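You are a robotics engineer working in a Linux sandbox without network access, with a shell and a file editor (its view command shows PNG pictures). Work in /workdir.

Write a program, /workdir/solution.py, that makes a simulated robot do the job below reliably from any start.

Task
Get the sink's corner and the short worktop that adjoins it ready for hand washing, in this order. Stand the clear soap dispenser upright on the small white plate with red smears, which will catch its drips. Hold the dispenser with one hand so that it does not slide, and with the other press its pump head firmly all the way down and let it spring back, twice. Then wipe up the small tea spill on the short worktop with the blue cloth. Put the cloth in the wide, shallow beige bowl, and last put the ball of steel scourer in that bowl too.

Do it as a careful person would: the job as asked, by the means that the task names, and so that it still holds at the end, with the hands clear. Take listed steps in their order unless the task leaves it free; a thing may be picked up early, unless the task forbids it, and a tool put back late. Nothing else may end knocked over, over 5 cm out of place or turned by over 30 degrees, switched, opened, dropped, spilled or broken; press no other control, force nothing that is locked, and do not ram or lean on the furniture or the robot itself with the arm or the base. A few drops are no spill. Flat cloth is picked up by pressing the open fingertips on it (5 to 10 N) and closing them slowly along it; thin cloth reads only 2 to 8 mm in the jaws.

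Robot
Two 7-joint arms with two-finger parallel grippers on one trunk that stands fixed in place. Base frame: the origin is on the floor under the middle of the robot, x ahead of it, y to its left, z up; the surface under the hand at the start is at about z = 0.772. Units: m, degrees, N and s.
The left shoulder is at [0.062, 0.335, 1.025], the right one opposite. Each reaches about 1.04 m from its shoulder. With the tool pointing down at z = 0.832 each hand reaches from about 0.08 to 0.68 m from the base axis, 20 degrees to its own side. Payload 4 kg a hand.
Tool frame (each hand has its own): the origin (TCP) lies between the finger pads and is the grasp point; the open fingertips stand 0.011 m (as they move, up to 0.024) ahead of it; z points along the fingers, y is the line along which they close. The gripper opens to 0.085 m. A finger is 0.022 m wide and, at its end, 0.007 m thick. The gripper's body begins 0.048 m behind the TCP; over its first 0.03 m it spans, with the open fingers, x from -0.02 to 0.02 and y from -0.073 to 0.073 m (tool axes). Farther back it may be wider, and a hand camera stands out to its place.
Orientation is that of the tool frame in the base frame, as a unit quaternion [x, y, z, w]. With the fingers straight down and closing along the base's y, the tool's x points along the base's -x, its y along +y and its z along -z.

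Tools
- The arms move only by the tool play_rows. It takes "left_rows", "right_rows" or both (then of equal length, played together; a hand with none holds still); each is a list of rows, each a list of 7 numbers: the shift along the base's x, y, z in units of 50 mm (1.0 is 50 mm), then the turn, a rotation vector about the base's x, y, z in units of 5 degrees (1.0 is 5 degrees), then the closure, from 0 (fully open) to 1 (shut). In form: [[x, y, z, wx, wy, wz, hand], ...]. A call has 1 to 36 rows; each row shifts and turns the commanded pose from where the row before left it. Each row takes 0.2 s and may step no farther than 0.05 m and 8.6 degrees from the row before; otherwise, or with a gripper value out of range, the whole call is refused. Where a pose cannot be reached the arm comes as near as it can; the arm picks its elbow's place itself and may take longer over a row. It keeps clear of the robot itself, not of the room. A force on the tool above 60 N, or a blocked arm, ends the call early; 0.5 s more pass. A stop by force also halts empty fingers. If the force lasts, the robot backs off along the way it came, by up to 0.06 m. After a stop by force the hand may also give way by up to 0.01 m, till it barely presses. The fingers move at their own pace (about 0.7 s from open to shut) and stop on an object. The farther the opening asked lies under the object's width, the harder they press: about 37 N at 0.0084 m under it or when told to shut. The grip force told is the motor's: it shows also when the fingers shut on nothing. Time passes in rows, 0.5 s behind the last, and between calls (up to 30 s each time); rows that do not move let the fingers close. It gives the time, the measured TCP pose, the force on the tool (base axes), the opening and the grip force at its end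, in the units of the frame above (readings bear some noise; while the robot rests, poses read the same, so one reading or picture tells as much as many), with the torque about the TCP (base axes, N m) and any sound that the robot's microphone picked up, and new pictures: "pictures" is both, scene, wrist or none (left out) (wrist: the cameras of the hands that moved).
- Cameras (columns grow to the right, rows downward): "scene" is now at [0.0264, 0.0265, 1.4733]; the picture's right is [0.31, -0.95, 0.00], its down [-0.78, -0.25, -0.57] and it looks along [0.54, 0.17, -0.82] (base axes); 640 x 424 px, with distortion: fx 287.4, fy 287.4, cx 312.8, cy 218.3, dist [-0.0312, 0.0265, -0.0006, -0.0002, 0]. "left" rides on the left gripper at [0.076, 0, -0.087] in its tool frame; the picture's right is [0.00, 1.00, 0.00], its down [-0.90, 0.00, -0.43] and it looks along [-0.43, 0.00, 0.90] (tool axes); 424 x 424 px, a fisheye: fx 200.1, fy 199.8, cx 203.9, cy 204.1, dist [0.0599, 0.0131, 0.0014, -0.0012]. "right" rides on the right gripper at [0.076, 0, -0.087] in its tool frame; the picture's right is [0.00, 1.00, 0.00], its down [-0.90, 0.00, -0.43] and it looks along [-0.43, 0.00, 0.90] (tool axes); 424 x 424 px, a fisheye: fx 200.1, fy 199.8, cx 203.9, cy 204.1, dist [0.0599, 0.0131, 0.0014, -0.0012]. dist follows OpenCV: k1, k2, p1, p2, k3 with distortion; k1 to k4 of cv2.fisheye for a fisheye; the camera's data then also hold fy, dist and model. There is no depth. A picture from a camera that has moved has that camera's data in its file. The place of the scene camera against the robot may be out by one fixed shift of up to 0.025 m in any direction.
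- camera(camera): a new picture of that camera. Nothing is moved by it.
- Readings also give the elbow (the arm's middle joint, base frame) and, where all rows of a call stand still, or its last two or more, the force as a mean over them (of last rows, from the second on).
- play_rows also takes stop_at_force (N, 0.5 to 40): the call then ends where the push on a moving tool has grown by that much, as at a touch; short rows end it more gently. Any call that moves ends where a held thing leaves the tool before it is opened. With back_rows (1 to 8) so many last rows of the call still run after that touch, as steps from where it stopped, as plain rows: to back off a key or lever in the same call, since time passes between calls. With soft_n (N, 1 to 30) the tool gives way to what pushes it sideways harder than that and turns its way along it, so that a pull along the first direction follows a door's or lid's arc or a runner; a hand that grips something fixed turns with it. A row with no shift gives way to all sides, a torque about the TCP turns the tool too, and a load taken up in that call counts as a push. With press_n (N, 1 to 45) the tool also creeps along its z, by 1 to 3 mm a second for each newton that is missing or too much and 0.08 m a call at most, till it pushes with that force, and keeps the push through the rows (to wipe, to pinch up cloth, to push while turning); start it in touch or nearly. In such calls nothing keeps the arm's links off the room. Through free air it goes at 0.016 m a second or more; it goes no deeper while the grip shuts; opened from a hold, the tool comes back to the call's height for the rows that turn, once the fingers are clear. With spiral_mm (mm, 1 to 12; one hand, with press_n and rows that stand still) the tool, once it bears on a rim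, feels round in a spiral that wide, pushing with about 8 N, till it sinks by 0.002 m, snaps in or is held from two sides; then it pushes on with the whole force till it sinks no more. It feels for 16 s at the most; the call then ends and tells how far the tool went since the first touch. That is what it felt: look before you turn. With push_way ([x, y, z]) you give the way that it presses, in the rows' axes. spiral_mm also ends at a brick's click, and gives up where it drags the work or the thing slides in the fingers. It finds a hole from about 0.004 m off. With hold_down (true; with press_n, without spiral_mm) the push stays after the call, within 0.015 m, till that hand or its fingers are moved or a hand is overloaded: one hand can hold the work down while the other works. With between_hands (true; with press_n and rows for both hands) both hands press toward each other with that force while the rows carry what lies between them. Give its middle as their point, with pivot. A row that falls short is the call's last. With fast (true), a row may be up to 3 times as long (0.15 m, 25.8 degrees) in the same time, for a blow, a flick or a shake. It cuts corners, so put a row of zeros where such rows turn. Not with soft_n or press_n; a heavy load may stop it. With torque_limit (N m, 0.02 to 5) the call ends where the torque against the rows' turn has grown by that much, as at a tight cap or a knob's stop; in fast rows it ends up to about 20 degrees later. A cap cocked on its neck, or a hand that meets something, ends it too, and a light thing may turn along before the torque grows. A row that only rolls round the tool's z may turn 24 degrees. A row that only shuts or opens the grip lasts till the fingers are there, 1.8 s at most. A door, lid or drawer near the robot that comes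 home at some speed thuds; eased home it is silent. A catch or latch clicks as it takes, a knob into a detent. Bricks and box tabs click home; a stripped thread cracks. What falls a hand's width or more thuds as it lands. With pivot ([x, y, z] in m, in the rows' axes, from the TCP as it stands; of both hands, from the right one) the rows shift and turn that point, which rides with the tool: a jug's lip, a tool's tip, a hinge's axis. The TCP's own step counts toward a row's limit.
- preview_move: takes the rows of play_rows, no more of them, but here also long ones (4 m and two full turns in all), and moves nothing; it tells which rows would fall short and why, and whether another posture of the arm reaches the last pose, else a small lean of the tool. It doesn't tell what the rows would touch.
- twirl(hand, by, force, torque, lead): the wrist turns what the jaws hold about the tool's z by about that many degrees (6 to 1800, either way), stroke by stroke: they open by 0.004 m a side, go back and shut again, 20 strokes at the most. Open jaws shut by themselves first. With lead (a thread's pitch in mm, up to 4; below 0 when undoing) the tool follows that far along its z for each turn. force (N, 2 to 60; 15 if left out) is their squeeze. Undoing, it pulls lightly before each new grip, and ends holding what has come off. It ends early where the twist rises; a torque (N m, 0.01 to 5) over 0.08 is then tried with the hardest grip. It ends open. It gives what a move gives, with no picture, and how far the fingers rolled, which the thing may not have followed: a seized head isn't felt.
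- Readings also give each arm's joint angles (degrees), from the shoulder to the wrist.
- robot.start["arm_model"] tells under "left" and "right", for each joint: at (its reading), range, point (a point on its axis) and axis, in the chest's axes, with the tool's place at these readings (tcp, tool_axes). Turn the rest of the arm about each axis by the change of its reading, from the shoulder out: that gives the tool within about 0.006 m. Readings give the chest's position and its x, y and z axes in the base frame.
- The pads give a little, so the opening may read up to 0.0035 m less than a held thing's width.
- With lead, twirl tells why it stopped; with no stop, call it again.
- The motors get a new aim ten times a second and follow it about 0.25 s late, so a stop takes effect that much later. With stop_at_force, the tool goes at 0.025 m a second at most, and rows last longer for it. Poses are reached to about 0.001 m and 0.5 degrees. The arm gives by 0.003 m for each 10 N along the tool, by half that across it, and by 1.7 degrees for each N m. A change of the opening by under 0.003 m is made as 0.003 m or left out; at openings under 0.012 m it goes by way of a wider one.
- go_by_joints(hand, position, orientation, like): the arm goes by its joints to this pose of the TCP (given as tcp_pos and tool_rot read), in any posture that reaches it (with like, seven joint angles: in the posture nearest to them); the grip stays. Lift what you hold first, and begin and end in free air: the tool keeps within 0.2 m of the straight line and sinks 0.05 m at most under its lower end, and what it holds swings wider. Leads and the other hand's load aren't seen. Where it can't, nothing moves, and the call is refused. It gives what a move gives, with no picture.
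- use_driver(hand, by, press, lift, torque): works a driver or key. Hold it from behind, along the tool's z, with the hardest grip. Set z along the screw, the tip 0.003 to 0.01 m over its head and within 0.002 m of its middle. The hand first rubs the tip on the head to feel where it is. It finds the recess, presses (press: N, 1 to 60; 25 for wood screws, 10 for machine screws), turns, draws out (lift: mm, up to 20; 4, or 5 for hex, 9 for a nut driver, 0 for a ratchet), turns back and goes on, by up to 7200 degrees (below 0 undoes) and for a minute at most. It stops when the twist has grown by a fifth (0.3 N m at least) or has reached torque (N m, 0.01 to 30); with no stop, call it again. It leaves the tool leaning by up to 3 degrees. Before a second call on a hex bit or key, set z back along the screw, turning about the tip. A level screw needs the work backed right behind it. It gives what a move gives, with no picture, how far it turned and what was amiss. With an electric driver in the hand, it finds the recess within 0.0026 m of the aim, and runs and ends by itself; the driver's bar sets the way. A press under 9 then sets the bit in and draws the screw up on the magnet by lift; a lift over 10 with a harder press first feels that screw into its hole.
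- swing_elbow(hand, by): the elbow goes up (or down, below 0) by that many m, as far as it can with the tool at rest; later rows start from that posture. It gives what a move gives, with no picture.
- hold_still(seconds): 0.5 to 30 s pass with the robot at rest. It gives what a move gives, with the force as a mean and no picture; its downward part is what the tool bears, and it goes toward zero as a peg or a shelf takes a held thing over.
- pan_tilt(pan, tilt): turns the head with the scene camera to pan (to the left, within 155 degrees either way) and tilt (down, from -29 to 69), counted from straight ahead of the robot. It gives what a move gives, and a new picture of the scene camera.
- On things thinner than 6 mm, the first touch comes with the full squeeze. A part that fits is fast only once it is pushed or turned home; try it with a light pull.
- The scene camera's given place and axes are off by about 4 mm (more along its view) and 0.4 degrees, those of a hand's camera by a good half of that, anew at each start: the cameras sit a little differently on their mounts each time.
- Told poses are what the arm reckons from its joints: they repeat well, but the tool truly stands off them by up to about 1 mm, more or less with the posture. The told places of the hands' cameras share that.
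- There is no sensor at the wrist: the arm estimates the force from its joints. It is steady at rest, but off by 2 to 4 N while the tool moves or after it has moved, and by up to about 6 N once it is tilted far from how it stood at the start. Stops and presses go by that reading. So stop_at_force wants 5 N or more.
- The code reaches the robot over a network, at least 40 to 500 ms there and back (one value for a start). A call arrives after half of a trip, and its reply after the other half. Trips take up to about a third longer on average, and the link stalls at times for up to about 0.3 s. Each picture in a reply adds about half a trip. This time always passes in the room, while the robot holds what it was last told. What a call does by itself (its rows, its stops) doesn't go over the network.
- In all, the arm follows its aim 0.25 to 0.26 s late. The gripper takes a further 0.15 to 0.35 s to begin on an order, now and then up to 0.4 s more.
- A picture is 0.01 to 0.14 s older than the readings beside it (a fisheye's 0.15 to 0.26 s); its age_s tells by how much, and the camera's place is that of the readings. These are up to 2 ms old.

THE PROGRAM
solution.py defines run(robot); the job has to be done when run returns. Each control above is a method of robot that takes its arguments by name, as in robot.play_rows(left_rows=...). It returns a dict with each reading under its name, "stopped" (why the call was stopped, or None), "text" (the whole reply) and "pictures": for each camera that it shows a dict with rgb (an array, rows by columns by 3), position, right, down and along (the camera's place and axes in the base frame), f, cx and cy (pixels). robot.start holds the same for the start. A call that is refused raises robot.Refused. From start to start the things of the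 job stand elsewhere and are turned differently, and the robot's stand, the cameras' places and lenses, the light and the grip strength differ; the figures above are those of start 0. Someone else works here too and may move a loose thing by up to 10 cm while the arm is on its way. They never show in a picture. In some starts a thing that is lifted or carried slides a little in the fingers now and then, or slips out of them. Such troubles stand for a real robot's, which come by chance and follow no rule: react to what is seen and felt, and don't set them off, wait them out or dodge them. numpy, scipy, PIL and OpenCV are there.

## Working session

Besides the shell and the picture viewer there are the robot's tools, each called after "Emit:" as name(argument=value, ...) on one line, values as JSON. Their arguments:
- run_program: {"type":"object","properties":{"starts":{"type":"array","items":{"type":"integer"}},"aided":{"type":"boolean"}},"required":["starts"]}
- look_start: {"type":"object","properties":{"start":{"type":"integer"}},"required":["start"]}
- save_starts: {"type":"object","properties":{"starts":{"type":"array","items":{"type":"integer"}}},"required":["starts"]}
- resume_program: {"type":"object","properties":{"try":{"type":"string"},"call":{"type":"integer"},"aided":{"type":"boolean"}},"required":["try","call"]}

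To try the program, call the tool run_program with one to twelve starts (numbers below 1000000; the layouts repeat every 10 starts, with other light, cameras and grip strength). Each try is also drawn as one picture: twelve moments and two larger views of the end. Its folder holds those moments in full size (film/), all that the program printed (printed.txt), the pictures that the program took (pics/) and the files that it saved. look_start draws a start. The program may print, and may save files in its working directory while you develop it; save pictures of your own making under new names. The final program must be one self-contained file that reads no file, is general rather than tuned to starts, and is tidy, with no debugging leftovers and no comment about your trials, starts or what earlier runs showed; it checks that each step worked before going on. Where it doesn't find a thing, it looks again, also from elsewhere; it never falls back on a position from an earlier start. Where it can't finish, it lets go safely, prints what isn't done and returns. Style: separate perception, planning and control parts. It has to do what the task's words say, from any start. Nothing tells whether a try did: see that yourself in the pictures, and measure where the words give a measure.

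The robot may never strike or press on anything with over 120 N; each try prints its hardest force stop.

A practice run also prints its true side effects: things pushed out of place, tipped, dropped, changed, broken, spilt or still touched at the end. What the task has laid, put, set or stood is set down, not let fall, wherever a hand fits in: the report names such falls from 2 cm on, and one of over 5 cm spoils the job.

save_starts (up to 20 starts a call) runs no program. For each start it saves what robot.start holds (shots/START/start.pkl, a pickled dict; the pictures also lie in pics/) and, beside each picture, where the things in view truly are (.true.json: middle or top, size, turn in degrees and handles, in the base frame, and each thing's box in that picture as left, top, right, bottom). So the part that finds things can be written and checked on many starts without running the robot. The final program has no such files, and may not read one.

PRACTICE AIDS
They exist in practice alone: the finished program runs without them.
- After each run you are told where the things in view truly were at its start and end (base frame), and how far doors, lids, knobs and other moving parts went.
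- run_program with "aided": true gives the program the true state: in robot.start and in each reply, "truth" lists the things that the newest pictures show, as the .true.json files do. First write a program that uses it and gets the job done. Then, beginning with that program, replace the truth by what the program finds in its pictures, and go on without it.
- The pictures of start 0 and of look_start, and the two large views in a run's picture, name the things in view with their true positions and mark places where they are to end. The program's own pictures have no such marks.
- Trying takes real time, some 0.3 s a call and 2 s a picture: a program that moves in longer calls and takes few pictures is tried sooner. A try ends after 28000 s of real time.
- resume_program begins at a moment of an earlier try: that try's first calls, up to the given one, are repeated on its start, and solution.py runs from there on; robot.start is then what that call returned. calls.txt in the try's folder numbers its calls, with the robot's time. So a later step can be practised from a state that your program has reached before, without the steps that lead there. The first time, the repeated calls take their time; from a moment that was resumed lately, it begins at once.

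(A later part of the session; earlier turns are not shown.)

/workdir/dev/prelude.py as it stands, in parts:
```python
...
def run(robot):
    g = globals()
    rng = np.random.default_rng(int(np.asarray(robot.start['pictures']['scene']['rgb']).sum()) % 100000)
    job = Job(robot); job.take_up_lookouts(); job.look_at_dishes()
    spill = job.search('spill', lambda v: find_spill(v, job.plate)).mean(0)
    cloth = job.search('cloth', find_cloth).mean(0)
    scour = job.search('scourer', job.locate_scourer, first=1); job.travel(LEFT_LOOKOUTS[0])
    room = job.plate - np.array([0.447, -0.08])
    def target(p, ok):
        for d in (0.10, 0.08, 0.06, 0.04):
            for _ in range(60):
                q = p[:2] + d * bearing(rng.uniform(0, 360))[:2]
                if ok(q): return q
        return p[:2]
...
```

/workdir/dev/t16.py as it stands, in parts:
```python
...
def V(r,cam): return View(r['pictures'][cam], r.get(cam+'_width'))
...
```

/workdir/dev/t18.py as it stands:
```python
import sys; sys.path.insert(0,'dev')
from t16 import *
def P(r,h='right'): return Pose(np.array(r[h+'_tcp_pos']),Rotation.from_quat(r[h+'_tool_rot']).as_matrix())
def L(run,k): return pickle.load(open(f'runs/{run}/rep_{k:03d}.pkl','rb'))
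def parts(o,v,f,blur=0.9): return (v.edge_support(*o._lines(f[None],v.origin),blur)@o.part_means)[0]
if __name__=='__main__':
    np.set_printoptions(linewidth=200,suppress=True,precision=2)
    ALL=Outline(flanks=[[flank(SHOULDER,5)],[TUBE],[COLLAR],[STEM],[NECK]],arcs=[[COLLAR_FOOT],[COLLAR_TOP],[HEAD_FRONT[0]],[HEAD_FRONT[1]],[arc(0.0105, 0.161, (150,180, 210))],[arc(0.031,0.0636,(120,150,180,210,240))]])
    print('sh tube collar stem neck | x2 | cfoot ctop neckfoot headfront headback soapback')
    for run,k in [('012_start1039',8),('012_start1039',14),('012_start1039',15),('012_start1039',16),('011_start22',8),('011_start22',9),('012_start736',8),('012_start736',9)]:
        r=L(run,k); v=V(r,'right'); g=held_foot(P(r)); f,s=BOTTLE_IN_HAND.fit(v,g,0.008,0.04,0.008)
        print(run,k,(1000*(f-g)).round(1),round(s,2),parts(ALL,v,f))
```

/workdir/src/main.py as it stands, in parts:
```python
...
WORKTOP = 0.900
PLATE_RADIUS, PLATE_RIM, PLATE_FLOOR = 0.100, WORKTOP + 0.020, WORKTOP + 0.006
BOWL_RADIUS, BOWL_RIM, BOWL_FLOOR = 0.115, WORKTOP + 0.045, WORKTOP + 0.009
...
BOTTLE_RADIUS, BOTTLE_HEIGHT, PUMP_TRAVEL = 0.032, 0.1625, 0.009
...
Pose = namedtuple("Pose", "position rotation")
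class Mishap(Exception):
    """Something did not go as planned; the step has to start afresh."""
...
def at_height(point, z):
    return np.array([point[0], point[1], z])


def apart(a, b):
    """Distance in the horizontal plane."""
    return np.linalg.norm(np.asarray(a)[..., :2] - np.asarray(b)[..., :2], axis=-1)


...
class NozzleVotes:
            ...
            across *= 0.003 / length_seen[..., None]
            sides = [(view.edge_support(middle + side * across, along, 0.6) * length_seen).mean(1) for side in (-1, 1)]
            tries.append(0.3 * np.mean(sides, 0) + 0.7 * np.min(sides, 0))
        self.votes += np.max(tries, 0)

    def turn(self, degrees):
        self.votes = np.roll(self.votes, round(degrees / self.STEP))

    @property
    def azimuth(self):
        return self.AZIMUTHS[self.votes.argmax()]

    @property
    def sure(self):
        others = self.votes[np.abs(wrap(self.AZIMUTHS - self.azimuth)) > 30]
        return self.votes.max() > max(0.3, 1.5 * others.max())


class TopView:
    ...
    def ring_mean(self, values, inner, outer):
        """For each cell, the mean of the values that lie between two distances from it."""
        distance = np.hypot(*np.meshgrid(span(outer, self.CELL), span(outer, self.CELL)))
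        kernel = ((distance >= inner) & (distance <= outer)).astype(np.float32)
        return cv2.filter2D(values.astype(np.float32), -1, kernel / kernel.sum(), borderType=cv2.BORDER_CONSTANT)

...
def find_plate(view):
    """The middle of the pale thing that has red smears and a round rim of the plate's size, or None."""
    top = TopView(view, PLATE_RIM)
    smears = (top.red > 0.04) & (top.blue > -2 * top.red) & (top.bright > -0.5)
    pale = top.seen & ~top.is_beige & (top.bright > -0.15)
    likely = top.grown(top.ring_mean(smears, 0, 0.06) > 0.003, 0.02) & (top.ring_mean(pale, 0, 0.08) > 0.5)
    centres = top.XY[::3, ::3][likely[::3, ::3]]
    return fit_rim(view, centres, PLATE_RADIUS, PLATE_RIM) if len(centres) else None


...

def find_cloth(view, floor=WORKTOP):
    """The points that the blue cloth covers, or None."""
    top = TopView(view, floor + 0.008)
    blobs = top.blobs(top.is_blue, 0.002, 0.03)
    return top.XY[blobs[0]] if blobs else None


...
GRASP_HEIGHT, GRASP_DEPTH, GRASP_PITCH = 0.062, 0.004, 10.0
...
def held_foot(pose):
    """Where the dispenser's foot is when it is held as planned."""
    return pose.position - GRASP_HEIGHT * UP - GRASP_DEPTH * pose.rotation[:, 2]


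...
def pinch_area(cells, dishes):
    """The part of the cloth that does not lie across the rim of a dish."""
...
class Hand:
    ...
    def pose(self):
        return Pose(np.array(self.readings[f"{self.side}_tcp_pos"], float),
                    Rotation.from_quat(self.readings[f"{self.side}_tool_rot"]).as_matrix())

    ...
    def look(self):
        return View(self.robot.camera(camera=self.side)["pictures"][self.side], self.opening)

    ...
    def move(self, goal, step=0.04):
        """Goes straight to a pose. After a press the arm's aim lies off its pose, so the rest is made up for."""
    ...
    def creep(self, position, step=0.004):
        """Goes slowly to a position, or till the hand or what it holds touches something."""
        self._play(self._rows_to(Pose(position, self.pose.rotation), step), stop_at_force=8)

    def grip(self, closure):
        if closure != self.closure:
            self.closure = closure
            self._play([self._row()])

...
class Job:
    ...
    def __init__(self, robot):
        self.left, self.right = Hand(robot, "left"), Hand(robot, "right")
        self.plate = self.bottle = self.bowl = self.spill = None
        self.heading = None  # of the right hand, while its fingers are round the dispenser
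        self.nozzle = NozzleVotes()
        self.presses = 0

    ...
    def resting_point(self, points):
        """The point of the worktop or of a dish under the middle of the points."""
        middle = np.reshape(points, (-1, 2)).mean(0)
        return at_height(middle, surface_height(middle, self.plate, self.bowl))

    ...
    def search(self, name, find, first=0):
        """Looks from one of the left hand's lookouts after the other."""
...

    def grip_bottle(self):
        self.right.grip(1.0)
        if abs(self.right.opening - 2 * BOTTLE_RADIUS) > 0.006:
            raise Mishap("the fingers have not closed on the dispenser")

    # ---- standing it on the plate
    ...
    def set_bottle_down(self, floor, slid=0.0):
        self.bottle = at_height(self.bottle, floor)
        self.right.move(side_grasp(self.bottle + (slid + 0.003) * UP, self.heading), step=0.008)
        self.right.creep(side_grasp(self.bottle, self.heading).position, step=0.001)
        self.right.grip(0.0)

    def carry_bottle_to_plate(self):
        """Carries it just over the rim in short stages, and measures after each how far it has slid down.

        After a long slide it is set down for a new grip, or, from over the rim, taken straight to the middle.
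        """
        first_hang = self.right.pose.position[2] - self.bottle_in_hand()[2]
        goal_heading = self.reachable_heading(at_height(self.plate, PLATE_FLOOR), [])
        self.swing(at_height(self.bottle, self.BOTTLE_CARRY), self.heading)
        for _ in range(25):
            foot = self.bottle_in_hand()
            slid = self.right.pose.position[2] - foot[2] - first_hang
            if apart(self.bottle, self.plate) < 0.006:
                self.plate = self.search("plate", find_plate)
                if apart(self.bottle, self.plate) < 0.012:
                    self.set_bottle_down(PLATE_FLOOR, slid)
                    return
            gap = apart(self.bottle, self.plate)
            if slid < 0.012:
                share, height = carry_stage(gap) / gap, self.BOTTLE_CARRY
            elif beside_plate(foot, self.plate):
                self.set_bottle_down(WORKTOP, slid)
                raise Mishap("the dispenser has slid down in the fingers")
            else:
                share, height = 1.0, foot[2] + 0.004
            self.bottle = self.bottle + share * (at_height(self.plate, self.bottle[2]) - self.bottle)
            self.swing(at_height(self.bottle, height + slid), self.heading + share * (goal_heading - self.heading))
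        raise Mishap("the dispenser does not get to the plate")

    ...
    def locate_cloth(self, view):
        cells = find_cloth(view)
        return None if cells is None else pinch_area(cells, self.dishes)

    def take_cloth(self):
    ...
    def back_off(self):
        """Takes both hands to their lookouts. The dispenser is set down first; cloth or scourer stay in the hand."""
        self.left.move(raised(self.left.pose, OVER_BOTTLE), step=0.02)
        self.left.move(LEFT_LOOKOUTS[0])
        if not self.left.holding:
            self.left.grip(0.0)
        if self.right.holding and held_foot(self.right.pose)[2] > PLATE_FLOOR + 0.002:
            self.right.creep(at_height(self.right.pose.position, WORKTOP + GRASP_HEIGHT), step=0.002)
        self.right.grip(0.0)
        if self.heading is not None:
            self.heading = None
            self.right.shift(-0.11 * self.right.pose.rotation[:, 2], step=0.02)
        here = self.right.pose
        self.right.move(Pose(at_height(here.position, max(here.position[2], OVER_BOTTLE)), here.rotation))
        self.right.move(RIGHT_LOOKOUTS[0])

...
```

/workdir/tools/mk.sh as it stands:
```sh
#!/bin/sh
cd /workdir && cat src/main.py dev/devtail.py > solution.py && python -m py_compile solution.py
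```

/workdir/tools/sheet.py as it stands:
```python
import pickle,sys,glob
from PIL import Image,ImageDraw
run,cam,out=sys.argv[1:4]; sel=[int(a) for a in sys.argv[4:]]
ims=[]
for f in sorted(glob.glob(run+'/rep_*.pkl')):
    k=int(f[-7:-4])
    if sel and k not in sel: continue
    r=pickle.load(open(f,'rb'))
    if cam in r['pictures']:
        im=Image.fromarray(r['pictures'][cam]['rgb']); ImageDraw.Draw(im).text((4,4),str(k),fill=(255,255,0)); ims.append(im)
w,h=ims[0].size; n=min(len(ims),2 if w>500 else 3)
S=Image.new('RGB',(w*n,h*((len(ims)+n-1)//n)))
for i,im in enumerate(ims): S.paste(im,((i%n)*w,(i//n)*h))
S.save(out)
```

Emit:
run_program(starts=[3005,3006,3009,3021,3023,3028])

```text
start 3005: the program ran to its end; ended at 388 s after 278 calls; force stops 0; side effects: none; picture: runs/023_start3005/film.png
truly, at the start (base frame, m): clear soap dispenser middle [0.639, -0.245, 0.972], turned 150.0 degrees; side plate middle [0.447, -0.13, 0.91], turned -90.0 degrees; soap pump middle [0.64, -0.237, 1.056], slid to -0.0 (shut 0.0, open 0.009); blue scouring cloth middle [0.594, 0.079, 0.912], its own corners [[0.539, 0.112, 0.901], [0.561, 0.022, 0.901], [0.639, 0.056, 0.931], [0.639, 0.142, 0.901]], 94% lying open; pasta bowl middle [0.353, 0.32, 0.922], turned 176.0 degrees; steel scourer middle [0.685, -0.041, 0.912], turned -109.0 degrees
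truly, at the end (base frame, m): clear soap dispenser middle [0.444, -0.128, 0.978], turned 172.0 degrees; side plate middle [0.447, -0.13, 0.91], turned -90.0 degrees; soap pump middle [0.442, -0.12, 1.062], slid to -0.0 (shut 0.0, open 0.009); blue scouring cloth middle [0.368, 0.33, 0.92], its own corners [[0.37, 0.267, 0.907], [0.41, 0.344, 0.926], [0.367, 0.381, 0.933], [0.302, 0.337, 0.922]], 77% lying open; pasta bowl middle [0.35, 0.315, 0.922], turned -177.0 degrees; steel scourer middle [0.349, 0.315, 0.926], turned -78.0 degrees; creased paper towel middle [0.729, -0.337, 0.932], its own corners [[0.725, -0.275, 0.9], [0.762, -0.366, 0.9], [0.781, -0.389, 0.961], [0.711, -0.297, 0.973]], 29% lying open; yellow sponge middle [0.782, -0.438, 0.911]; coffee pot middle [0.74, 0.34, 1.0], turned -120.0 degrees
truly, parts that move: soap pump slides from 0 (shut) to 9 (open) mm: -0 at the start, -0 to 9 on the way, -0 at the end; right pan cupboard door turns from 0 (shut) to 108 (open) degrees: 0 at the start, 0 to 0 on the way, 0 at the end; food waste caddy lid turns from 0 (shut) to 108 (open) degrees: -0 at the start, -0 to -0 on the way, -0 at the end; food waste caddy handle turns from -94 (shut) to 94 (open) degrees: -94 at the start, -94 to -94 on the way, -94 at the end; left pan cupboard door turns from 0 (shut) to 108 (open) degrees: 0 at the start, 0 to 0 on the way, 0 at the end
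bottle [ 0.639 -0.24 ] -> [ 0.599 -0.332]
scourer [ 0.682 -0.033] -> [ 0.752 -0.104]
cloth [0.589 0.077] -> [0.512 0.14 ]
stale {'find_bottle': 0, 'find_cloth': 0, 'find_scourer': 3, 'find_plate': 2, 'find_bowl': 2}
A try to put the cloth in the bowl ended early: the cloth does not lie inside the bowl.
The job is done.
t 386.9 pics 75 calls 278

start 3006: the program ran to its end; ended at 437 s after 298 calls; force stops 0; side effects: none; picture: runs/023_start3006/film.png
truly, at the start (base frame, m): clear soap dispenser middle [0.428, -0.216, 0.972], turned -81.0 degrees; side plate middle [0.447, -0.03, 0.91], turned -90.0 degrees; soap pump middle [0.422, -0.221, 1.056], slid to -0.0 (shut 0.0, open 0.009); blue scouring cloth middle [0.594, 0.179, 0.912], its own corners [[0.539, 0.212, 0.901], [0.561, 0.122, 0.901], [0.639, 0.156, 0.931], [0.639, 0.242, 0.901]], 94% lying open; pasta bowl middle [0.351, 0.397, 0.922], turned -14.0 degrees; steel scourer middle [0.705, 0.065, 0.912], turned 34.0 degrees
truly, at the end (base frame, m): clear soap dispenser middle [0.448, -0.029, 0.978], turned 173.0 degrees; side plate middle [0.448, -0.03, 0.91], turned -90.0 degrees; soap pump middle [0.445, -0.022, 1.062], slid to -0.0 (shut 0.0, open 0.009); blue scouring cloth middle [0.35, 0.409, 0.918], its own corners [[0.302, 0.396, 0.907], [0.334, 0.348, 0.906], [0.399, 0.403, 0.928], [0.369, 0.479, 0.948]], 87% lying open; pasta bowl middle [0.351, 0.397, 0.922], turned -14.0 degrees; steel scourer middle [0.358, 0.391, 0.927], turned 79.0 degrees; creased paper towel middle [0.729, -0.237, 0.932], its own corners [[0.725, -0.175, 0.9], [0.762, -0.266, 0.9], [0.781, -0.289, 0.961], [0.711, -0.197, 0.973]], 29% lying open; yellow sponge middle [0.782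, -0.338, 0.911]
truly, parts that move: soap pump slides from 0 (shut) to 9 (open) mm: -0 at the start, -0 to 9 on the way, -0 at the end; hot tap turns from 0 (shut) to 90 (open) degrees: 0 at the start, 0 to 0 on the way, 0 at the end; cold tap turns from 0 (shut) to 90 (open) degrees: 0 at the start, 0 to 0 on the way, 0 at the end; right pan cupboard door turns from 0 (shut) to 108 (open) degrees: 0 at the start, 0 to 0 on the way, 0 at the end; food waste caddy lid turns from 0 (shut) to 108 (open) degrees: -0 at the start, -0 to -0 on the way, -0 at the end; food waste caddy handle turns from -94 (shut) to 94 (open) degrees: -94 at the start, -94 to -94 on the way, -94 at the end
bottle [ 0.427 -0.216] -> [ 0.522 -0.246]
scourer [0.702 0.062] -> [0.725 0.16 ]
cloth [0.594 0.175] -> [0.517 0.238]
stale {'find_bottle': 1, 'find_cloth': 1, 'find_scourer': 3, 'find_plate': 2, 'find_bowl': 0}
A try to stand the dispenser on the plate ended early: the dispenser has slid down in the fingers.
A try to put the scourer in the bowl ended early: the fingers have not closed on the scourer.
The job is done.
t 435.4 pics 81 calls 298

start 3009: the program ran to its end; ended at 312 s after 210 calls; force stops 0; side effects: hand soap tipped; blue cloth was laid on the spill, not wiped over it; picture: runs/023_start3009/film.png
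truly, at the start (base frame, m): clear soap dispenser middle [0.586, -0.261, 0.972], turned -162.0 degrees; side plate middle [0.447, -0.08, 0.91], turned -90.0 degrees; soap pump middle [0.581, -0.256, 1.056], slid to -0.0 (shut 0.0, open 0.009); blue scouring cloth middle [0.594, 0.129, 0.912], its own corners [[0.539, 0.162, 0.901], [0.561, 0.072, 0.901], [0.639, 0.106, 0.931], [0.639, 0.192, 0.901]], 94% lying open; pasta bowl middle [0.398, 0.391, 0.922], turned -5.0 degrees; steel scourer middle [0.773, 0.112, 0.912], turned 121.0 degrees
truly, at the end (base frame, m): clear soap dispenser middle [0.499, 0.104, 0.932], turned 158.0 degrees; side plate middle [0.448, -0.08, 0.91], turned -90.0 degrees; soap pump middle [0.525, 0.185, 0.927], slid to -0.0 (shut 0.0, open 0.009); blue scouring cloth middle [0.544, 0.214, 0.908], its own corners [[0.48, 0.227, 0.903], [0.528, 0.149, 0.901], [0.594, 0.203, 0.923], [0.57, 0.289, 0.9]], 97% lying open; pasta bowl middle [0.398, 0.391, 0.922], turned -5.0 degrees; steel scourer middle [0.688, 0.052, 0.912], turned 116.0 degrees; creased paper towel middle [0.729, -0.287, 0.932], its own corners [[0.725, -0.225, 0.9], [0.762, -0.316, 0.9], [0.781, -0.339, 0.961], [0.711, -0.247, 0.973]], 29% lying open; yellow sponge middle [0.782, -0.388, 0.911]
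truly, parts that move: soap pump slides from 0 (shut) to 9 (open) mm: -0 at the start, -0 to -0 on the way, -0 at the end; hot tap turns from 0 (shut) to 90 (open) degrees: 0 at the start, 0 to 0 on the way, 0 at the end; swivel spout turns from 0 (shut) to 80 (open) degrees: 0 at the start, 0 to 0 on the way, 0 at the end; cold tap turns from 0 (shut) to 90 (open) degrees: 0 at the start, 0 to 0 on the way, 0 at the end; food waste caddy lid turns from 0 (shut) to 108 (open) degrees: -0 at the start, -0 to -0 on the way, -0 at the end; food waste caddy handle turns from -94 (shut) to 94 (open) degrees: -94 at the start, -94 to -94 on the way, -94 at the end
bottle [ 0.586 -0.261] -> [ 0.489 -0.235]
scourer [0.776 0.109] -> [0.695 0.052]
cloth [0.594 0.125] -> [0.543 0.211]
stale {'find_bottle': 0, 'find_cloth': 2, 'find_scourer': 0, 'find_plate': 2, 'find_bowl': 1}
A try to stand the dispenser on the plate ended early: the plate is not to be seen.
A try to stand the dispenser on the plate ended early: the dispenser is not to be seen standing.
A try to stand the dispenser on the plate ended early: the dispenser is not to be seen standing.
A try to stand the dispenser on the plate ended early: the dispenser is not to be seen standing.
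A try to stand the dispenser on the plate ended early: the dispenser is not to be seen standing.
A try to stand the dispenser on the plate ended early: the dispenser is not to be seen standing.
Not done: stand the dispenser on the plate; press the pump twice; let go of the dispenser; wipe up the spill; put the cloth in the bowl; put the scourer in the bowl; leave all in place with the hands clear.
t 311.6 pics 85 calls 210

start 3021: the program ran to its end; ended at 432 s after 367 calls; force stops 0; side effects: none; picture: runs/023_start3021/film.png
truly, at the start (base frame, m): clear soap dispenser middle [0.511, -0.206, 0.972], turned 128.0 degrees; side plate middle [0.447, -0.03, 0.91], turned -90.0 degrees; soap pump middle [0.514, -0.199, 1.056], slid to -0.0 (shut 0.0, open 0.009); blue scouring cloth middle [0.594, 0.179, 0.912], its own corners [[0.539, 0.212, 0.901], [0.561, 0.122, 0.901], [0.639, 0.156, 0.931], [0.639, 0.242, 0.901]], 94% lying open; pasta bowl middle [0.336, 0.471, 0.922], turned 180.0 degrees; steel scourer middle [0.735, 0.08, 0.912], turned -45.0 degrees
truly, at the end (base frame, m): clear soap dispenser middle [0.443, -0.038, 0.978], turned 142.0 degrees; side plate middle [0.448, -0.03, 0.91], turned -90.0 degrees; soap pump middle [0.445, -0.03, 1.062], slid to -0.0 (shut 0.0, open 0.009); blue scouring cloth middle [0.419, 0.513, 0.947], its own corners [[0.37, 0.487, 0.919], [0.44, 0.451, 0.945], [0.468, 0.534, 0.961], [0.4, 0.59, 0.936]], 90% lying open; pasta bowl middle [0.336, 0.47, 0.922], turned -179.0 degrees; steel scourer middle [0.668, 0.002, 0.912], turned -45.0 degrees; creased paper towel middle [0.729, -0.237, 0.932], its own corners [[0.725, -0.175, 0.9], [0.762, -0.266, 0.9], [0.781, -0.289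, 0.961], [0.711, -0.197, 0.973]], 29% lying open; yellow sponge middle [0.782, -0.338, 0.911]
truly, parts that move: soap pump slides from 0 (shut) to 9 (open) mm: -0 at the start, -0 to 9 on the way, -0 at the end; hot tap turns from 0 (shut) to 90 (open) degrees: 0 at the start, 0 to 0 on the way, 0 at the end; swivel spout turns from 0 (shut) to 80 (open) degrees: 0 at the start, 0 to 0 on the way, 0 at the end; cold tap turns from 0 (shut) to 90 (open) degrees: 0 at the start, 0 to 0 on the way, 0 at the end; right pan cupboard door turns from 0 (shut) to 108 (open) degrees: 0 at the start, 0 to 0 on the way, 0 at the end; food waste caddy lid turns from 0 (shut) to 108 (open) degrees: -0 at the start, -0 to -0 on the way, -0 at the end; food waste caddy handle turns from -94 (shut) to 94 (open) degrees: -94 at the start, -94 to -94 on the way, -94 at the end
bottle [ 0.51  -0.204] -> [ 0.413 -0.183]
scourer [0.727 0.077] -> [0.66  0.002]
cloth [0.591 0.172] -> [0.69  0.162]
stale {'find_bottle': 2, 'find_cloth': 1, 'find_scourer': 3, 'find_plate': 2, 'find_bowl': 2}
A try to put the cloth in the bowl ended early: the cloth does not lie inside the bowl.
A try to put the cloth in the bowl ended early: the cloth does not stay in one place.
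A try to put the cloth in the bowl ended early: the cloth does not stay in one place.
A try to put the cloth in the bowl ended early: the cloth does not stay in one place.
A try to put the cloth in the bowl ended early: the cloth does not stay in one place.
A try to put the cloth in the bowl ended early: the cloth does not stay in one place.
Not done: put the cloth in the bowl; put the scourer in the bowl; leave all in place with the hands clear.
t 432.1 pics 103 calls 367

start 3023: the program ran to its end; ended at 377 s after 268 calls; force stops 0; side effects: none; picture: runs/023_start3023/film.png
truly, at the start (base frame, m): clear soap dispenser middle [0.529, -0.293, 0.972], turned -172.0 degrees; side plate middle [0.397, -0.08, 0.91], turned -90.0 degrees; soap pump middle [0.525, -0.287, 1.056], slid to -0.0 (shut 0.0, open 0.009); blue scouring cloth middle [0.544, 0.129, 0.912], its own corners [[0.489, 0.162, 0.901], [0.511, 0.072, 0.901], [0.589, 0.106, 0.931], [0.589, 0.192, 0.901]], 94% lying open; pasta bowl middle [0.409, 0.386, 0.922], turned 111.0 degrees; steel scourer middle [0.731, 0.018, 0.912], turned -82.0 degrees
truly, at the end (base frame, m): clear soap dispenser middle [0.393, -0.078, 0.978], turned 177.0 degrees; side plate middle [0.398, -0.08, 0.91], turned -90.0 degrees; soap pump middle [0.39, -0.071, 1.062], slid to -0.0 (shut 0.0, open 0.009); blue scouring cloth middle [0.407, 0.398, 0.917], its own corners [[0.36, 0.389, 0.907], [0.389, 0.337, 0.906], [0.455, 0.389, 0.929], [0.432, 0.466, 0.947]], 87% lying open; pasta bowl middle [0.409, 0.386, 0.922], turned 111.0 degrees; steel scourer middle [0.41, 0.382, 0.926], turned -40.0 degrees; creased paper towel middle [0.679, -0.287, 0.932], its own corners [[0.675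, -0.225, 0.9], [0.712, -0.316, 0.9], [0.731, -0.339, 0.961], [0.661, -0.247, 0.973]], 29% lying open; yellow sponge middle [0.732, -0.388, 0.911]; coffee pot middle [0.69, 0.39, 1.0], turned -120.0 degrees
truly, parts that move: soap pump slides from 0 (shut) to 9 (open) mm: -0 at the start, -0 to 9 on the way, -0 at the end; hot tap turns from 0 (shut) to 90 (open) degrees: 0 at the start, 0 to 0 on the way, 0 at the end; cold tap turns from 0 (shut) to 90 (open) degrees: 0 at the start, 0 to 0 on the way, 0 at the end; swivel spout turns from 0 (shut) to 80 (open) degrees: 0 at the start, 0 to 0 on the way, 0 at the end; right pan cupboard door turns from 0 (shut) to 108 (open) degrees: 0 at the start, 0 to 0 on the way, 0 at the end; food waste caddy handle turns from -94 (shut) to 94 (open) degrees: -94 at the start, -94 to -94 on the way, -94 at the end; food waste caddy lid turns from 0 (shut) to 108 (open) degrees: -0 at the start, -0 to -0 on the way, -0 at the end
bottle [ 0.529 -0.294] -> [ 0.441 -0.246]
scourer [0.728 0.021] -> [0.719 0.12 ]
cloth [0.539 0.125] -> [0.465 0.192]
stale {'find_bottle': 3, 'find_cloth': 1, 'find_scourer': 3, 'find_plate': 2, 'find_bowl': 0}
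A try to put the scourer in the bowl ended early: the fingers have not closed on the scourer.
The job is done.
t 376.0 pics 75 calls 268

start 3028: the program ran to its end; ended at 424 s after 343 calls; force stops 0; side effects: none; picture: runs/023_start3028/film.png
truly, at the start (base frame, m): clear soap dispenser middle [0.498, -0.193, 0.972], turned -25.0 degrees; side plate middle [0.447, -0.03, 0.91], turned -90.0 degrees; soap pump middle [0.498, -0.201, 1.056], slid to -0.0 (shut 0.0, open 0.009); blue scouring cloth middle [0.594, 0.179, 0.912], its own corners [[0.539, 0.212, 0.901], [0.561, 0.122, 0.901], [0.639, 0.156, 0.931], [0.639, 0.242, 0.901]], 94% lying open; pasta bowl middle [0.371, 0.422, 0.922], turned -175.0 degrees; steel scourer middle [0.774, 0.016, 0.912], turned 96.0 degrees
truly, at the end (base frame, m): clear soap dispenser middle [0.445, -0.03, 0.978], turned 176.0 degrees; side plate middle [0.448, -0.03, 0.91], turned -90.0 degrees; soap pump middle [0.442, -0.023, 1.062], slid to -0.0 (shut 0.0, open 0.009); blue scouring cloth middle [0.368, 0.414, 0.915], its own corners [[0.433, 0.43, 0.917], [0.362, 0.433, 0.908], [0.323, 0.404, 0.936], [0.358, 0.345, 0.937]], 83% lying open; pasta bowl middle [0.377, 0.418, 0.922], turned -174.0 degrees; steel scourer middle [0.38, 0.421, 0.925], turned 143.0 degrees; creased paper towel middle [0.729, -0.237, 0.932], its own corners [[0.725, -0.175, 0.9], [0.762, -0.266, 0.9], [0.781, -0.289, 0.961], [0.711, -0.197, 0.973]], 29% lying open; yellow sponge middle [0.782, -0.338, 0.911]
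truly, parts that move: soap pump slides from 0 (shut) to 9 (open) mm: -0 at the start, -0 to 9 on the way, -0 at the end; hot tap turns from 0 (shut) to 90 (open) degrees: 0 at the start, 0 to 0 on the way, 0 at the end; cold tap turns from 0 (shut) to 90 (open) degrees: 0 at the start, 0 to 0 on the way, 0 at the end; swivel spout turns from 0 (shut) to 80 (open) degrees: 0 at the start, 0 to 0 on the way, 0 at the end; right pan cupboard door turns from 0 (shut) to 108 (open) degrees: 0 at the start, 0 to 0 on the way, 0 at the end; food waste caddy lid turns from 0 (shut) to 108 (open) degrees: -0 at the start, -0 to -0 on the way, -0 at the end; food waste caddy handle turns from -94 (shut) to 94 (open) degrees: -94 at the start, -94 to -94 on the way, -94 at the end
bottle [ 0.497 -0.196] -> [ 0.399 -0.175]
scourer [0.779 0.014] -> [ 0.698 -0.045]
cloth [0.591 0.174] -> [0.536 0.258]
stale {'find_bottle': 1, 'find_cloth': 3, 'find_scourer': 3, 'find_plate': 2, 'find_bowl': 3}
A try to wipe up the spill ended early: the cloth is not in the fingers.
A try to put the cloth in the bowl ended early: the cloth does not lie inside the bowl.
A try to put the scourer in the bowl ended early: the fingers have not closed on the scourer.
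The job is done.
t 423.6 pics 89 calls 343
```

```bash
cd /workdir && awk '/== carry_bottle_to_plate/{f=1} f' runs/023_start3009/log.txt | sed 's/ q \[[^]]*\]//' | grep -vE " L [0-9]" | cut -c1-140 | head -42; echo; awk '/== put_cloth_in_bowl/{f=1} f' runs/023_start3021/log.txt | grep -E "find_cloth|MISHAP take|pic" | cut -c1-100 | sed -n 3,30p | paste - - 
```

```text
 117.5 c79 == carry_bottle_to_plate
 117.5 c80   pic 23 right 
 117.5 c80   find_bottle_in_hand [ 0.4894 -0.2355  0.8968]
 119.8 c82    R 4  [0.49, -0.2331, 0.9947] w 0.0635 F [1.8, 0.0, -2.8] 
 119.8 c83   pic 24 right 
 119.8 c83   find_bottle_in_hand [ 0.4901 -0.235   0.9302]
 122.7 c84    R 8  [0.4855, -0.1295, 0.9936] w 0.0635 F [2.4, -0.1, -1.0] 
 122.7 c85   pic 25 right 
 122.7 c85   find_bottle_in_hand [ 0.4856 -0.1309  0.9293]
 124.7 c86    R 4  [0.4859, -0.0942, 0.9939] w 0.0635 F [1.6, -1.0, -1.2] 
 124.7 c87   pic 26 right 
 124.7 c87   find_bottle_in_hand [ 0.4861 -0.0956  0.9296]
 126.8 c88    R 4  [0.4848, -0.0591, 0.995] w 0.0635 F [1.5, 0.4, 0.1] 
 126.8 c89   pic 27 right 
 126.8 c89   find_bottle_in_hand [ 0.485  -0.0605  0.9307]
 128.8 c90    R 4  [0.4835, -0.0248, 0.9932] w 0.0635 F [2.0, -0.5, -0.6] 
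 128.8 c91   pic 28 right 
 128.8 c91   find_bottle_in_hand [ 0.4837 -0.0272  0.9289]
 131.1 c92    R 4  [0.4839, 0.0175, 0.9946] w 0.0635 F [1.2, -0.1, -1.0] 
 131.1 c93   pic 29 right 
 131.1 c93   find_bottle_in_hand [0.4836 0.0161 0.9303]
 131.1 c94   pic 30 left 
 131.1 c94   find_plate None
 134.1 c96   pic 31 left 
 134.1 c96   find_plate None
 136.4 c98   pic 32 left 
 136.4 c98   find_plate None
 139.5 c100   pic 33 left 
 139.5 c100   find_plate None
 142.4 c102   pic 34 left 
 142.4 c102   find_plate None
 145.2 c104   pic 35 left 
 145.2 c104   find_plate None
 145.2 c104 !! MISHAP carry_bottle_to_plate the plate is not to be seen
 145.2 c104 !! MISHAP stand_dispenser the plate is not to be seen
 145.2 c104 == back_off
 152.0 c106    R 17 {'stop_at_force': 8} [0.4832, 0.0173, 0.97] w 0.0635 F [2.8, 0.1, 3.4] stopped in row 16 (right hand): the force on the 
 153.6 c107    R 1  [0.4832, 0.0173, 0.9699] w 0.0853 F [2.0, -0.4, 1.4] 
 155.8 c108    R 7  [0.4753, -0.0907, 0.9894] w 0.0853 F [1.6, 1.8, 0.6] 
 157.5 c109    R 5  [0.4751, -0.0908, 1.1184] w 0.0853 F [1.3, 0.3, 0.2] 
 160.3 c110    R 10  [0.4596, -0.4209, 1.1399] w 0.0853 F [-0.2, 1.4, 1.7] 
 160.3 c110 == stand_dispenser

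 247.2 c222   pic 63 left 	 247.2 c222   find_cloth cells1971@[0.4232 0.5225]
 255.4 c228   pic 64 left 	 255.4 c228   find_cloth cells2880@[0.4364 0.5253]
 258.3 c230   pic 65 left 	 258.3 c230   find_cloth cells2643@[0.4233 0.56  ]
 263.2 c235   pic 66 left 	 263.2 c235   find_cloth cells3288@[0.4247 0.5088]
 264.8 c238   pic 67 left 	 264.8 c238   find_cloth cells2950@[0.427  0.5276]
 269.4 c241   pic 68 left 	 269.4 c241   find_cloth cells2036@[0.4046 0.5138]
 273.6 c244   pic 69 left 	 273.6 c244   find_cloth cells3057@[0.4289 0.527 ]
 277.7 c247   pic 70 left 	 277.7 c247   find_cloth cells1926@[0.4026 0.5129]
 281.9 c250   pic 71 left 	 281.9 c250   find_cloth cells2996@[0.4287 0.527 ]
 281.9 c250 !! MISHAP take_cloth the cloth does not stay in one place	 290.9 c256   pic 72 left 
 290.9 c256   find_cloth cells2886@[0.4364 0.5248]	 293.8 c258   pic 73 left 
 293.8 c258   find_cloth cells2638@[0.4233 0.5594]	 298.4 c263   pic 74 left 
 298.4 c263   find_cloth cells3293@[0.4238 0.5105]	 300.1 c266   pic 75 left 
 300.1 c266   find_cloth cells2968@[0.4272 0.527 ]	 304.6 c269   pic 76 left 
```

```bash
cd /workdir && python tools/sheet.py runs/023_start3009 left view/a.png 30 31 32 33 34 35 && python tools/sheet.py runs/023_start3021 left view/b.png 64 65 66 && python - <<'E'
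from PIL import Image
a=Image.open('/workdir/view/a.png'); b=Image.open('/workdir/view/b.png')
S=Image.new('RGB',(1272,300*3))
S.paste(a.crop((0,0,1272,300)),(0,0)); S.paste(a.crop((0,424,1272,724)),(0,300)); S.paste(b.crop((0,0,1272,300)),(0,600)); S.save('/workdir/view/a.png')
E
```

```text
(no output)
```

View /workdir/view/a.png

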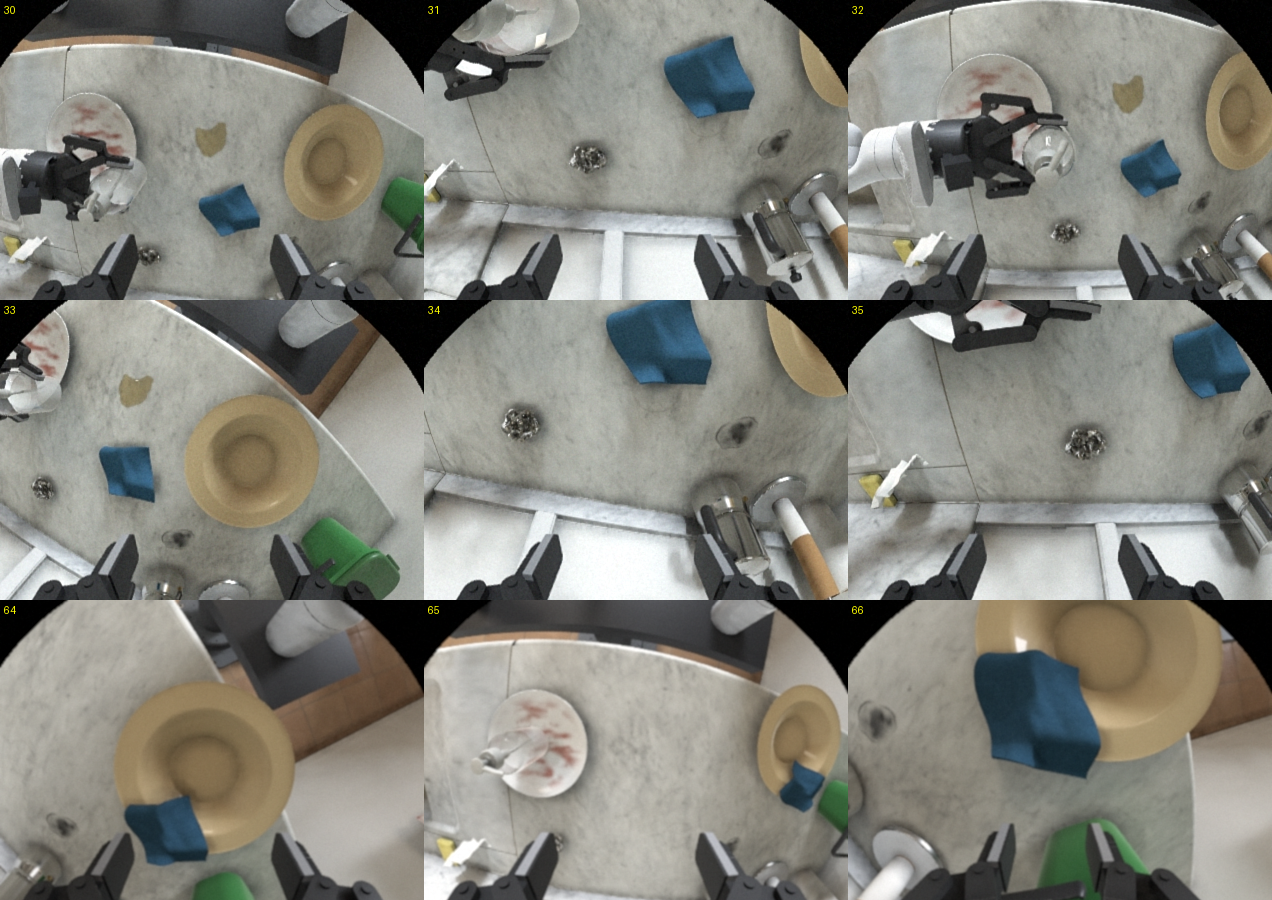

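```bash
cd /workdir && python - <<'E'
s=open('src/main.py').read()
def rep(old,new):
    global s
    assert s.count(old)==1,(s.count(old),old); s=s.replace(old,new)
rep("(top.ring_mean(pale, 0, 0.08) > 0.5)","(top.ring_mean(pale, 0, 0.08) > 0.25)")
rep('''        cells = find_cloth(view)
        return None if cells is None else pinch_area(cells, self.dishes)
''','''        """Where to pinch it. What it lies on is told by a first look at the height of the bowl's rim."""
        cells = find_cloth(view, BOWL_RIM)
        if cells is not None:
            cells = find_cloth(view, self.resting_point(cells)[2])
        return None if cells is None else pinch_area(cells, self.dishes)
''')
rep("def find_cloth(view, floor=WORKTOP):","def find_cloth(view, floor):")
rep('''            if apart(self.bottle, self.plate) < 0.006:
                self.plate = self.search("plate", find_plate)
                if apart(self.bottle, self.plate) < 0.012:
                    self.set_bottle_down(PLATE_FLOOR, slid)
                    return
            gap = apart(self.bottle, self.plate)
''','''            self.plate = self.search("plate", find_plate)
            gap = apart(self.bottle, self.plate)
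            if gap < 0.008:
                self.set_bottle_down(PLATE_FLOOR, slid)
                return
''')
rep('''    def grip_bottle(self):
        self.right.grip(1.0)
        if abs(self.right.opening - 2 * BOTTLE_RADIUS) > 0.006:
            raise Mishap("the fingers have not closed on the dispenser")
''','''    @property
    def bottle_gripped(self):
        return self.right.holding and abs(self.right.opening - 2 * BOTTLE_RADIUS) < 0.006

    def grip_bottle(self):
        self.gripped_at = self.right.pose
        self.right.grip(1.0)
        if not self.bottle_gripped:
            raise Mishap("the fingers have not closed on the dispenser")
''')
rep('''        self.heading = None  # of the right hand, while its fingers are round the dispenser
''','''        self.heading = None  # of the right hand, while its fingers are round the dispenser
        self.gripped_at = None  # its pose when it last shut on the standing dispenser
''')
rep('''        if self.right.holding and held_foot(self.right.pose)[2] > PLATE_FLOOR + 0.002:
            self.right.creep(at_height(self.right.pose.position, WORKTOP + GRASP_HEIGHT), step=0.002)
''','''        if self.bottle_gripped and self.right.pose.position[2] > self.gripped_at.position[2] + 0.002:
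            over = at_height(self.gripped_at.position, self.right.pose.position[2])
            self.right.move(Pose(over, self.gripped_at.rotation), step=0.015)
            self.right.creep(self.gripped_at.position, step=0.002)
''')
rep('''"""Takes both hands to their lookouts. The dispenser is set down first; cloth or scourer stay in the hand."""''','''"""Takes both hands to their lookouts. A lifted dispenser is put back; cloth or scourer stay in the hand."""''')
open('src/main.py','w').write(s)
E
cat dev/deg.py | head -70; cat dev/t22.py
```

```text
import sys,re; sys.path.insert(0,'dev')
from t18 import *
rng=np.random.default_rng(0)
def gain(g,n=0): return lambda a:(a*np.array(g)+rng.normal(0,n,a.shape[:2])[...,None]+rng.normal(0,n/2,a.shape)).clip(0,255).astype(np.uint8)
def level(target):
    return lambda run,cam: gain(target/np.median(Image.open(f'runs/{run}/pics/000_{cam}.png').convert('L').crop((60,120,360,230))))
from PIL import Image
DEG={'none':lambda r,c:gain(1.),'hi300':level(300),'hi250':level(250),'lo60':lambda r,c:(lambda a:gain(1.,2)(level(60)(r,c)(a))),'blur':lambda r,c:(lambda a:cv2.GaussianBlur(a,(0,0),1.3)),'noise':lambda r,c:gain(1.,7),'warm':lambda r,c:gain([1.15,1,.8]),'cold':lambda r,c:gain([.85,1,1.2])}
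def cases(run):
    k=None; out=[]; prev=None
    for l in open(f'runs/{run}/log.txt'):
        m=re.search(r'pic (\d+) (\w+)',l)
        if m: k,cam=int(m.group(1)),m.group(2)
        m=re.search(r' (find_\w+|pump_depth) (.*)',l)
        if m: out.append((k,cam,m.group(1),m.group(2)))
    return out
def view(run,k,cam,deg):
    r=L(run,k); p=dict(r['pictures'][cam]); p['rgb']=DEG[deg](run,cam)(p['rgb']); return r,View(p,r[cam+'_width'])
def evaluate(run,k,cam,name,res,deg):
    r,v=view(run,k,cam,deg); plate=T(r,'side plate')[:2]
    if name=='find_bottle':
        far=np.linalg.norm(np.array(r['right_tcp_pos'])-RIGHT_LOOKOUTS[0].position)<0.01
        o=find_bottle(v,(0.55,-0.15) if far else foot(r),0.3 if far else 0.13,plate); return name+('_far' if far else ''),None if o is None else apart(o,foot(r))
    if name=='find_bottle_in_hand':
        o=find_bottle_in_hand(v,held_foot(P(r))); return name,None if o is None else np.linalg.norm(o-foot(r))
    if name=='find_plate':
        if res=='None' or r['tag'] in('wipe_once','take_cloth') and r['left_tcp_pos'][2]<1.1: return None
        o=find_plate(v); return name,None if o is None else apart(o,plate)
    if name=='find_bowl':
        o=find_bowl(v); return name,None if o is None else apart(o,T(r,'pasta bowl'))
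    if name=='find_cloth':
        o=find_cloth(v,BOWL_FLOOR if r['tag']=='set_in_bowl' else WORKTOP); return name,None if o is None else apart(o.mean(0),T(r,'blue scouring cloth'))
    if name=='find_spill':
        o=find_spill(v,plate); return name,None if o is None else apart(o.mean(0),plate+[-0.04,0.228])
    if name=='find_scourer':
        inb=r['tag']=='set_in_bowl'
        o=find_scourer(v,plate,BOWL_FLOOR+0.005 if inb else WORKTOP); return name+('_bowl' if inb else ''),None if o is None else apart(o,T(r,'steel scourer'))
    if name=='find_traces':
        o=find_traces(v,plate+[-0.04,0.228],[Obstacle(plate,0.1,0),Obstacle(T(r,'pasta bowl')[:2],0.115,0)]); n=int(re.search(r'cells(\d+)',res).group(1))
        return name+('_wet' if n>100 else '_dry'),None if o is None else (0.0 if (len(o)>100 if n>100 else len(o)<=n) else 1.0)
if __name__=='__main__':
    runs=['010_start0']+['011_start2%d'%i for i in range(1,10)]
    names=sys.argv[2].split(',') if len(sys.argv)>2 else None
    for deg in sys.argv[1].split(','):
        res={}
        for run in runs:
            seen={}
            for c in cases(run):
                if names and c[2][5:] not in names: continue
                seen[c[2]]=seen.get(c[2],0)+1
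                if c[2] in('find_bottle_in_hand','find_plate') and seen[c[2]]%3!=1: continue
                o=evaluate(run,*c,deg)
                if o: res.setdefault(o[0],[]).append(o[1])
        print(deg,' | '.join('%s %d/%d/%d max%.0f'%(n[5:],sum(e is None for e in es),sum(e is not None and e>0.016 for e in es),len(es),1000*max([e for e in es if e is not None and e<=0.016],default=0)) for n,es in res.items()),flush=True)
import sys,time; sys.path.insert(0,'dev')
from deg import *
plate=np.array([0.447,-0.03])
for k in range(1,6):
    v=V(L('012_start231',k),'left'); t=time.time(); p=find_plate(v); t=time.time()-t; s=find_spill(v,plate); print(p,round(t,2),s if s is None else s.mean(0))
# false positives over every recorded picture
from collections import Counter
c=Counter()
for run in ['010_start0']+['011_start2%d'%i for i in range(1,10)]:
    for f in sorted(glob.glob(f'runs/{run}/rep_*.pkl')):
        r=pickle.load(open(f,'rb')); cam=list(r['pictures'])[0]; v=V(r,cam); pl=T(r,'side plate')[:2]
        p=find_plate(v); st='none' if p is None else 'ok' if apart(p,pl)<0.012 else 'BAD'; c['plate',cam,st]+=1
        if st=='BAD': print(f,cam,r['tag'],p,pl)
        if cam=='left':
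            s=find_spill(v,pl); st='none' if s is None else 'ok' if apart(s.mean(0),pl+[-0.04,0.228])<0.02 else 'BAD'; c['spill',st]+=1
            if st=='BAD': print('spill',f,r['tag'],s.mean(0),len(s))
            b=find_bowl(v); st='none' if b is None else 'ok' if apart(b,T(r,'pasta bowl'))<0.015 else 'BAD'; c['bowl',st]+=1
            if st=='BAD': print('bowl',f,r['tag'],b)
            if r['tag']=='aim_nozzle' and r['left_tcp_pos'][2]<1.15:
                b=find_bottle(v,foot(r),0.13,pl); c['bottle overhead','none' if b is None else int(1000*apart(b,foot(r))//4*4)]+=1
print(sorted(c.items(),key=str))
```

```bash
cd /workdir && python - <<'E'
s=open('src/main.py').read()
def rep(old,new):
    global s
    assert s.count(old)==1,(s.count(old),old); s=s.replace(old,new)
rep('''            self.plate = self.search("plate", find_plate)
            gap = apart(self.bottle, self.plate)
            if gap < 0.008:
''','''            arrived = apart(self.bottle, self.plate) < 0.008
            seen = self.search("plate", find_plate) if arrived else find_plate(self.left.look())
            self.plate = self.plate if seen is None else seen
            gap = apart(self.bottle, self.plate)
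            if gap < 0.008:
''')
open('src/main.py','w').write(s)
p=open('dev/prelude.py').read()
p=p.replace("job.search('cloth', find_cloth)","job.search('cloth', job.locate_cloth)")
open('dev/prelude.py','w').write(p)
E
head -20 dev/t18.py; cat > dev/t30.py <<'E'
import sys; sys.path.insert(0,'dev')
from t18 import *
for k in range(30,36): print(k,find_plate(V(L('023_start3009',k),'left')))
class J(Job):
    def __init__(s): s.plate=np.array([0.447,-0.03]); s.bowl=np.array([0.336,0.470])
j=J()
for k in range(63,72):
    c=j.locate_cloth(V(L('023_start3021',k),'left')); print(k,len(c),j.resting_point(c).round(3))
E
python dev/t30.py; python dev/t22.py 2>&1 | tail -12 | cut -c1-400
```

```text
import sys; sys.path.insert(0,'dev')
from t16 import *
def P(r,h='right'): return Pose(np.array(r[h+'_tcp_pos']),Rotation.from_quat(r[h+'_tool_rot']).as_matrix())
def L(run,k): return pickle.load(open(f'runs/{run}/rep_{k:03d}.pkl','rb'))
def parts(o,v,f,blur=0.9): return (v.edge_support(*o._lines(f[None],v.origin),blur)@o.part_means)[0]
if __name__=='__main__':
    np.set_printoptions(linewidth=200,suppress=True,precision=2)
    ALL=Outline(flanks=[[flank(SHOULDER,5)],[TUBE],[COLLAR],[STEM],[NECK]],arcs=[[COLLAR_FOOT],[COLLAR_TOP],[HEAD_FRONT[0]],[HEAD_FRONT[1]],[arc(0.0105, 0.161, (150,180, 210))],[arc(0.031,0.0636,(120,150,180,210,240))]])
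    print('sh tube collar stem neck | x2 | cfoot ctop neckfoot headfront headback soapback')
    for run,k in [('012_start1039',8),('012_start1039',14),('012_start1039',15),('012_start1039',16),('011_start22',8),('011_start22',9),('012_start736',8),('012_start736',9)]:
        r=L(run,k); v=V(r,'right'); g=held_foot(P(r)); f,s=BOTTLE_IN_HAND.fit(v,g,0.008,0.04,0.008)
        print(run,k,(1000*(f-g)).round(1),round(s,2),parts(ALL,v,f))
30 None
31 None
32 None
33 [ 0.446 -0.078]
34 None
35 None
63 773 [0.395 0.498 0.93 ]
64 814 [0.397 0.497 0.931]
65 829 [0.396 0.498 0.93 ]
66 698 [0.401 0.498 0.934]
67 680 [0.4   0.498 0.933]
68 220 [0.407 0.506 0.938]
69 640 [0.401 0.498 0.934]
70 247 [0.408 0.503 0.938]
71 622 [0.402 0.498 0.934]
runs/011_start21/rep_009.pkl right carry_bottle_to_plate [0.383 0.221] [ 0.447 -0.03 ]
runs/011_start22/rep_019.pkl right carry_bottle_to_plate [0.387 0.185] [ 0.447 -0.08 ]
runs/011_start22/rep_020.pkl right carry_bottle_to_plate [0.409 0.189] [ 0.447 -0.08 ]
runs/011_start24/rep_010.pkl right carry_bottle_to_plate [0.379 0.167] [ 0.447 -0.08 ]
runs/011_start27/rep_010.pkl right carry_bottle_to_plate [0.364 0.181] [ 0.447 -0.03 ]
runs/011_start27/rep_020.pkl right aim_nozzle [0.379 0.318] [ 0.447 -0.03 ]
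runs/011_start27/rep_024.pkl right pump_twice [0.717 0.215] [ 0.447 -0.03 ]
runs/011_start27/rep_025.pkl right pump_twice [0.717 0.214] [ 0.448 -0.03 ]
runs/011_start29/rep_010.pkl right carry_bottle_to_plate [0.431 0.182] [ 0.447 -0.08 ]
runs/011_start29/rep_011.pkl right carry_bottle_to_plate [0.385 0.176] [ 0.447 -0.08 ]
runs/011_start29/rep_018.pkl right aim_nozzle [0.378 0.174] [ 0.447 -0.08 ]
[(('bottle overhead', 0), 17), (('bottle overhead', 4), 6), (('bowl', 'none'), 42), (('bowl', 'ok'), 193), (('plate', 'left', 'none'), 101), (('plate', 'left', 'ok'), 134), (('plate', 'right', 'BAD'), 15), (('plate', 'right', 'none'), 112), (('plate', 'right', 'ok'), 74), (('spill', 'none'), 100), (('spill', 'ok'), 135)]
```

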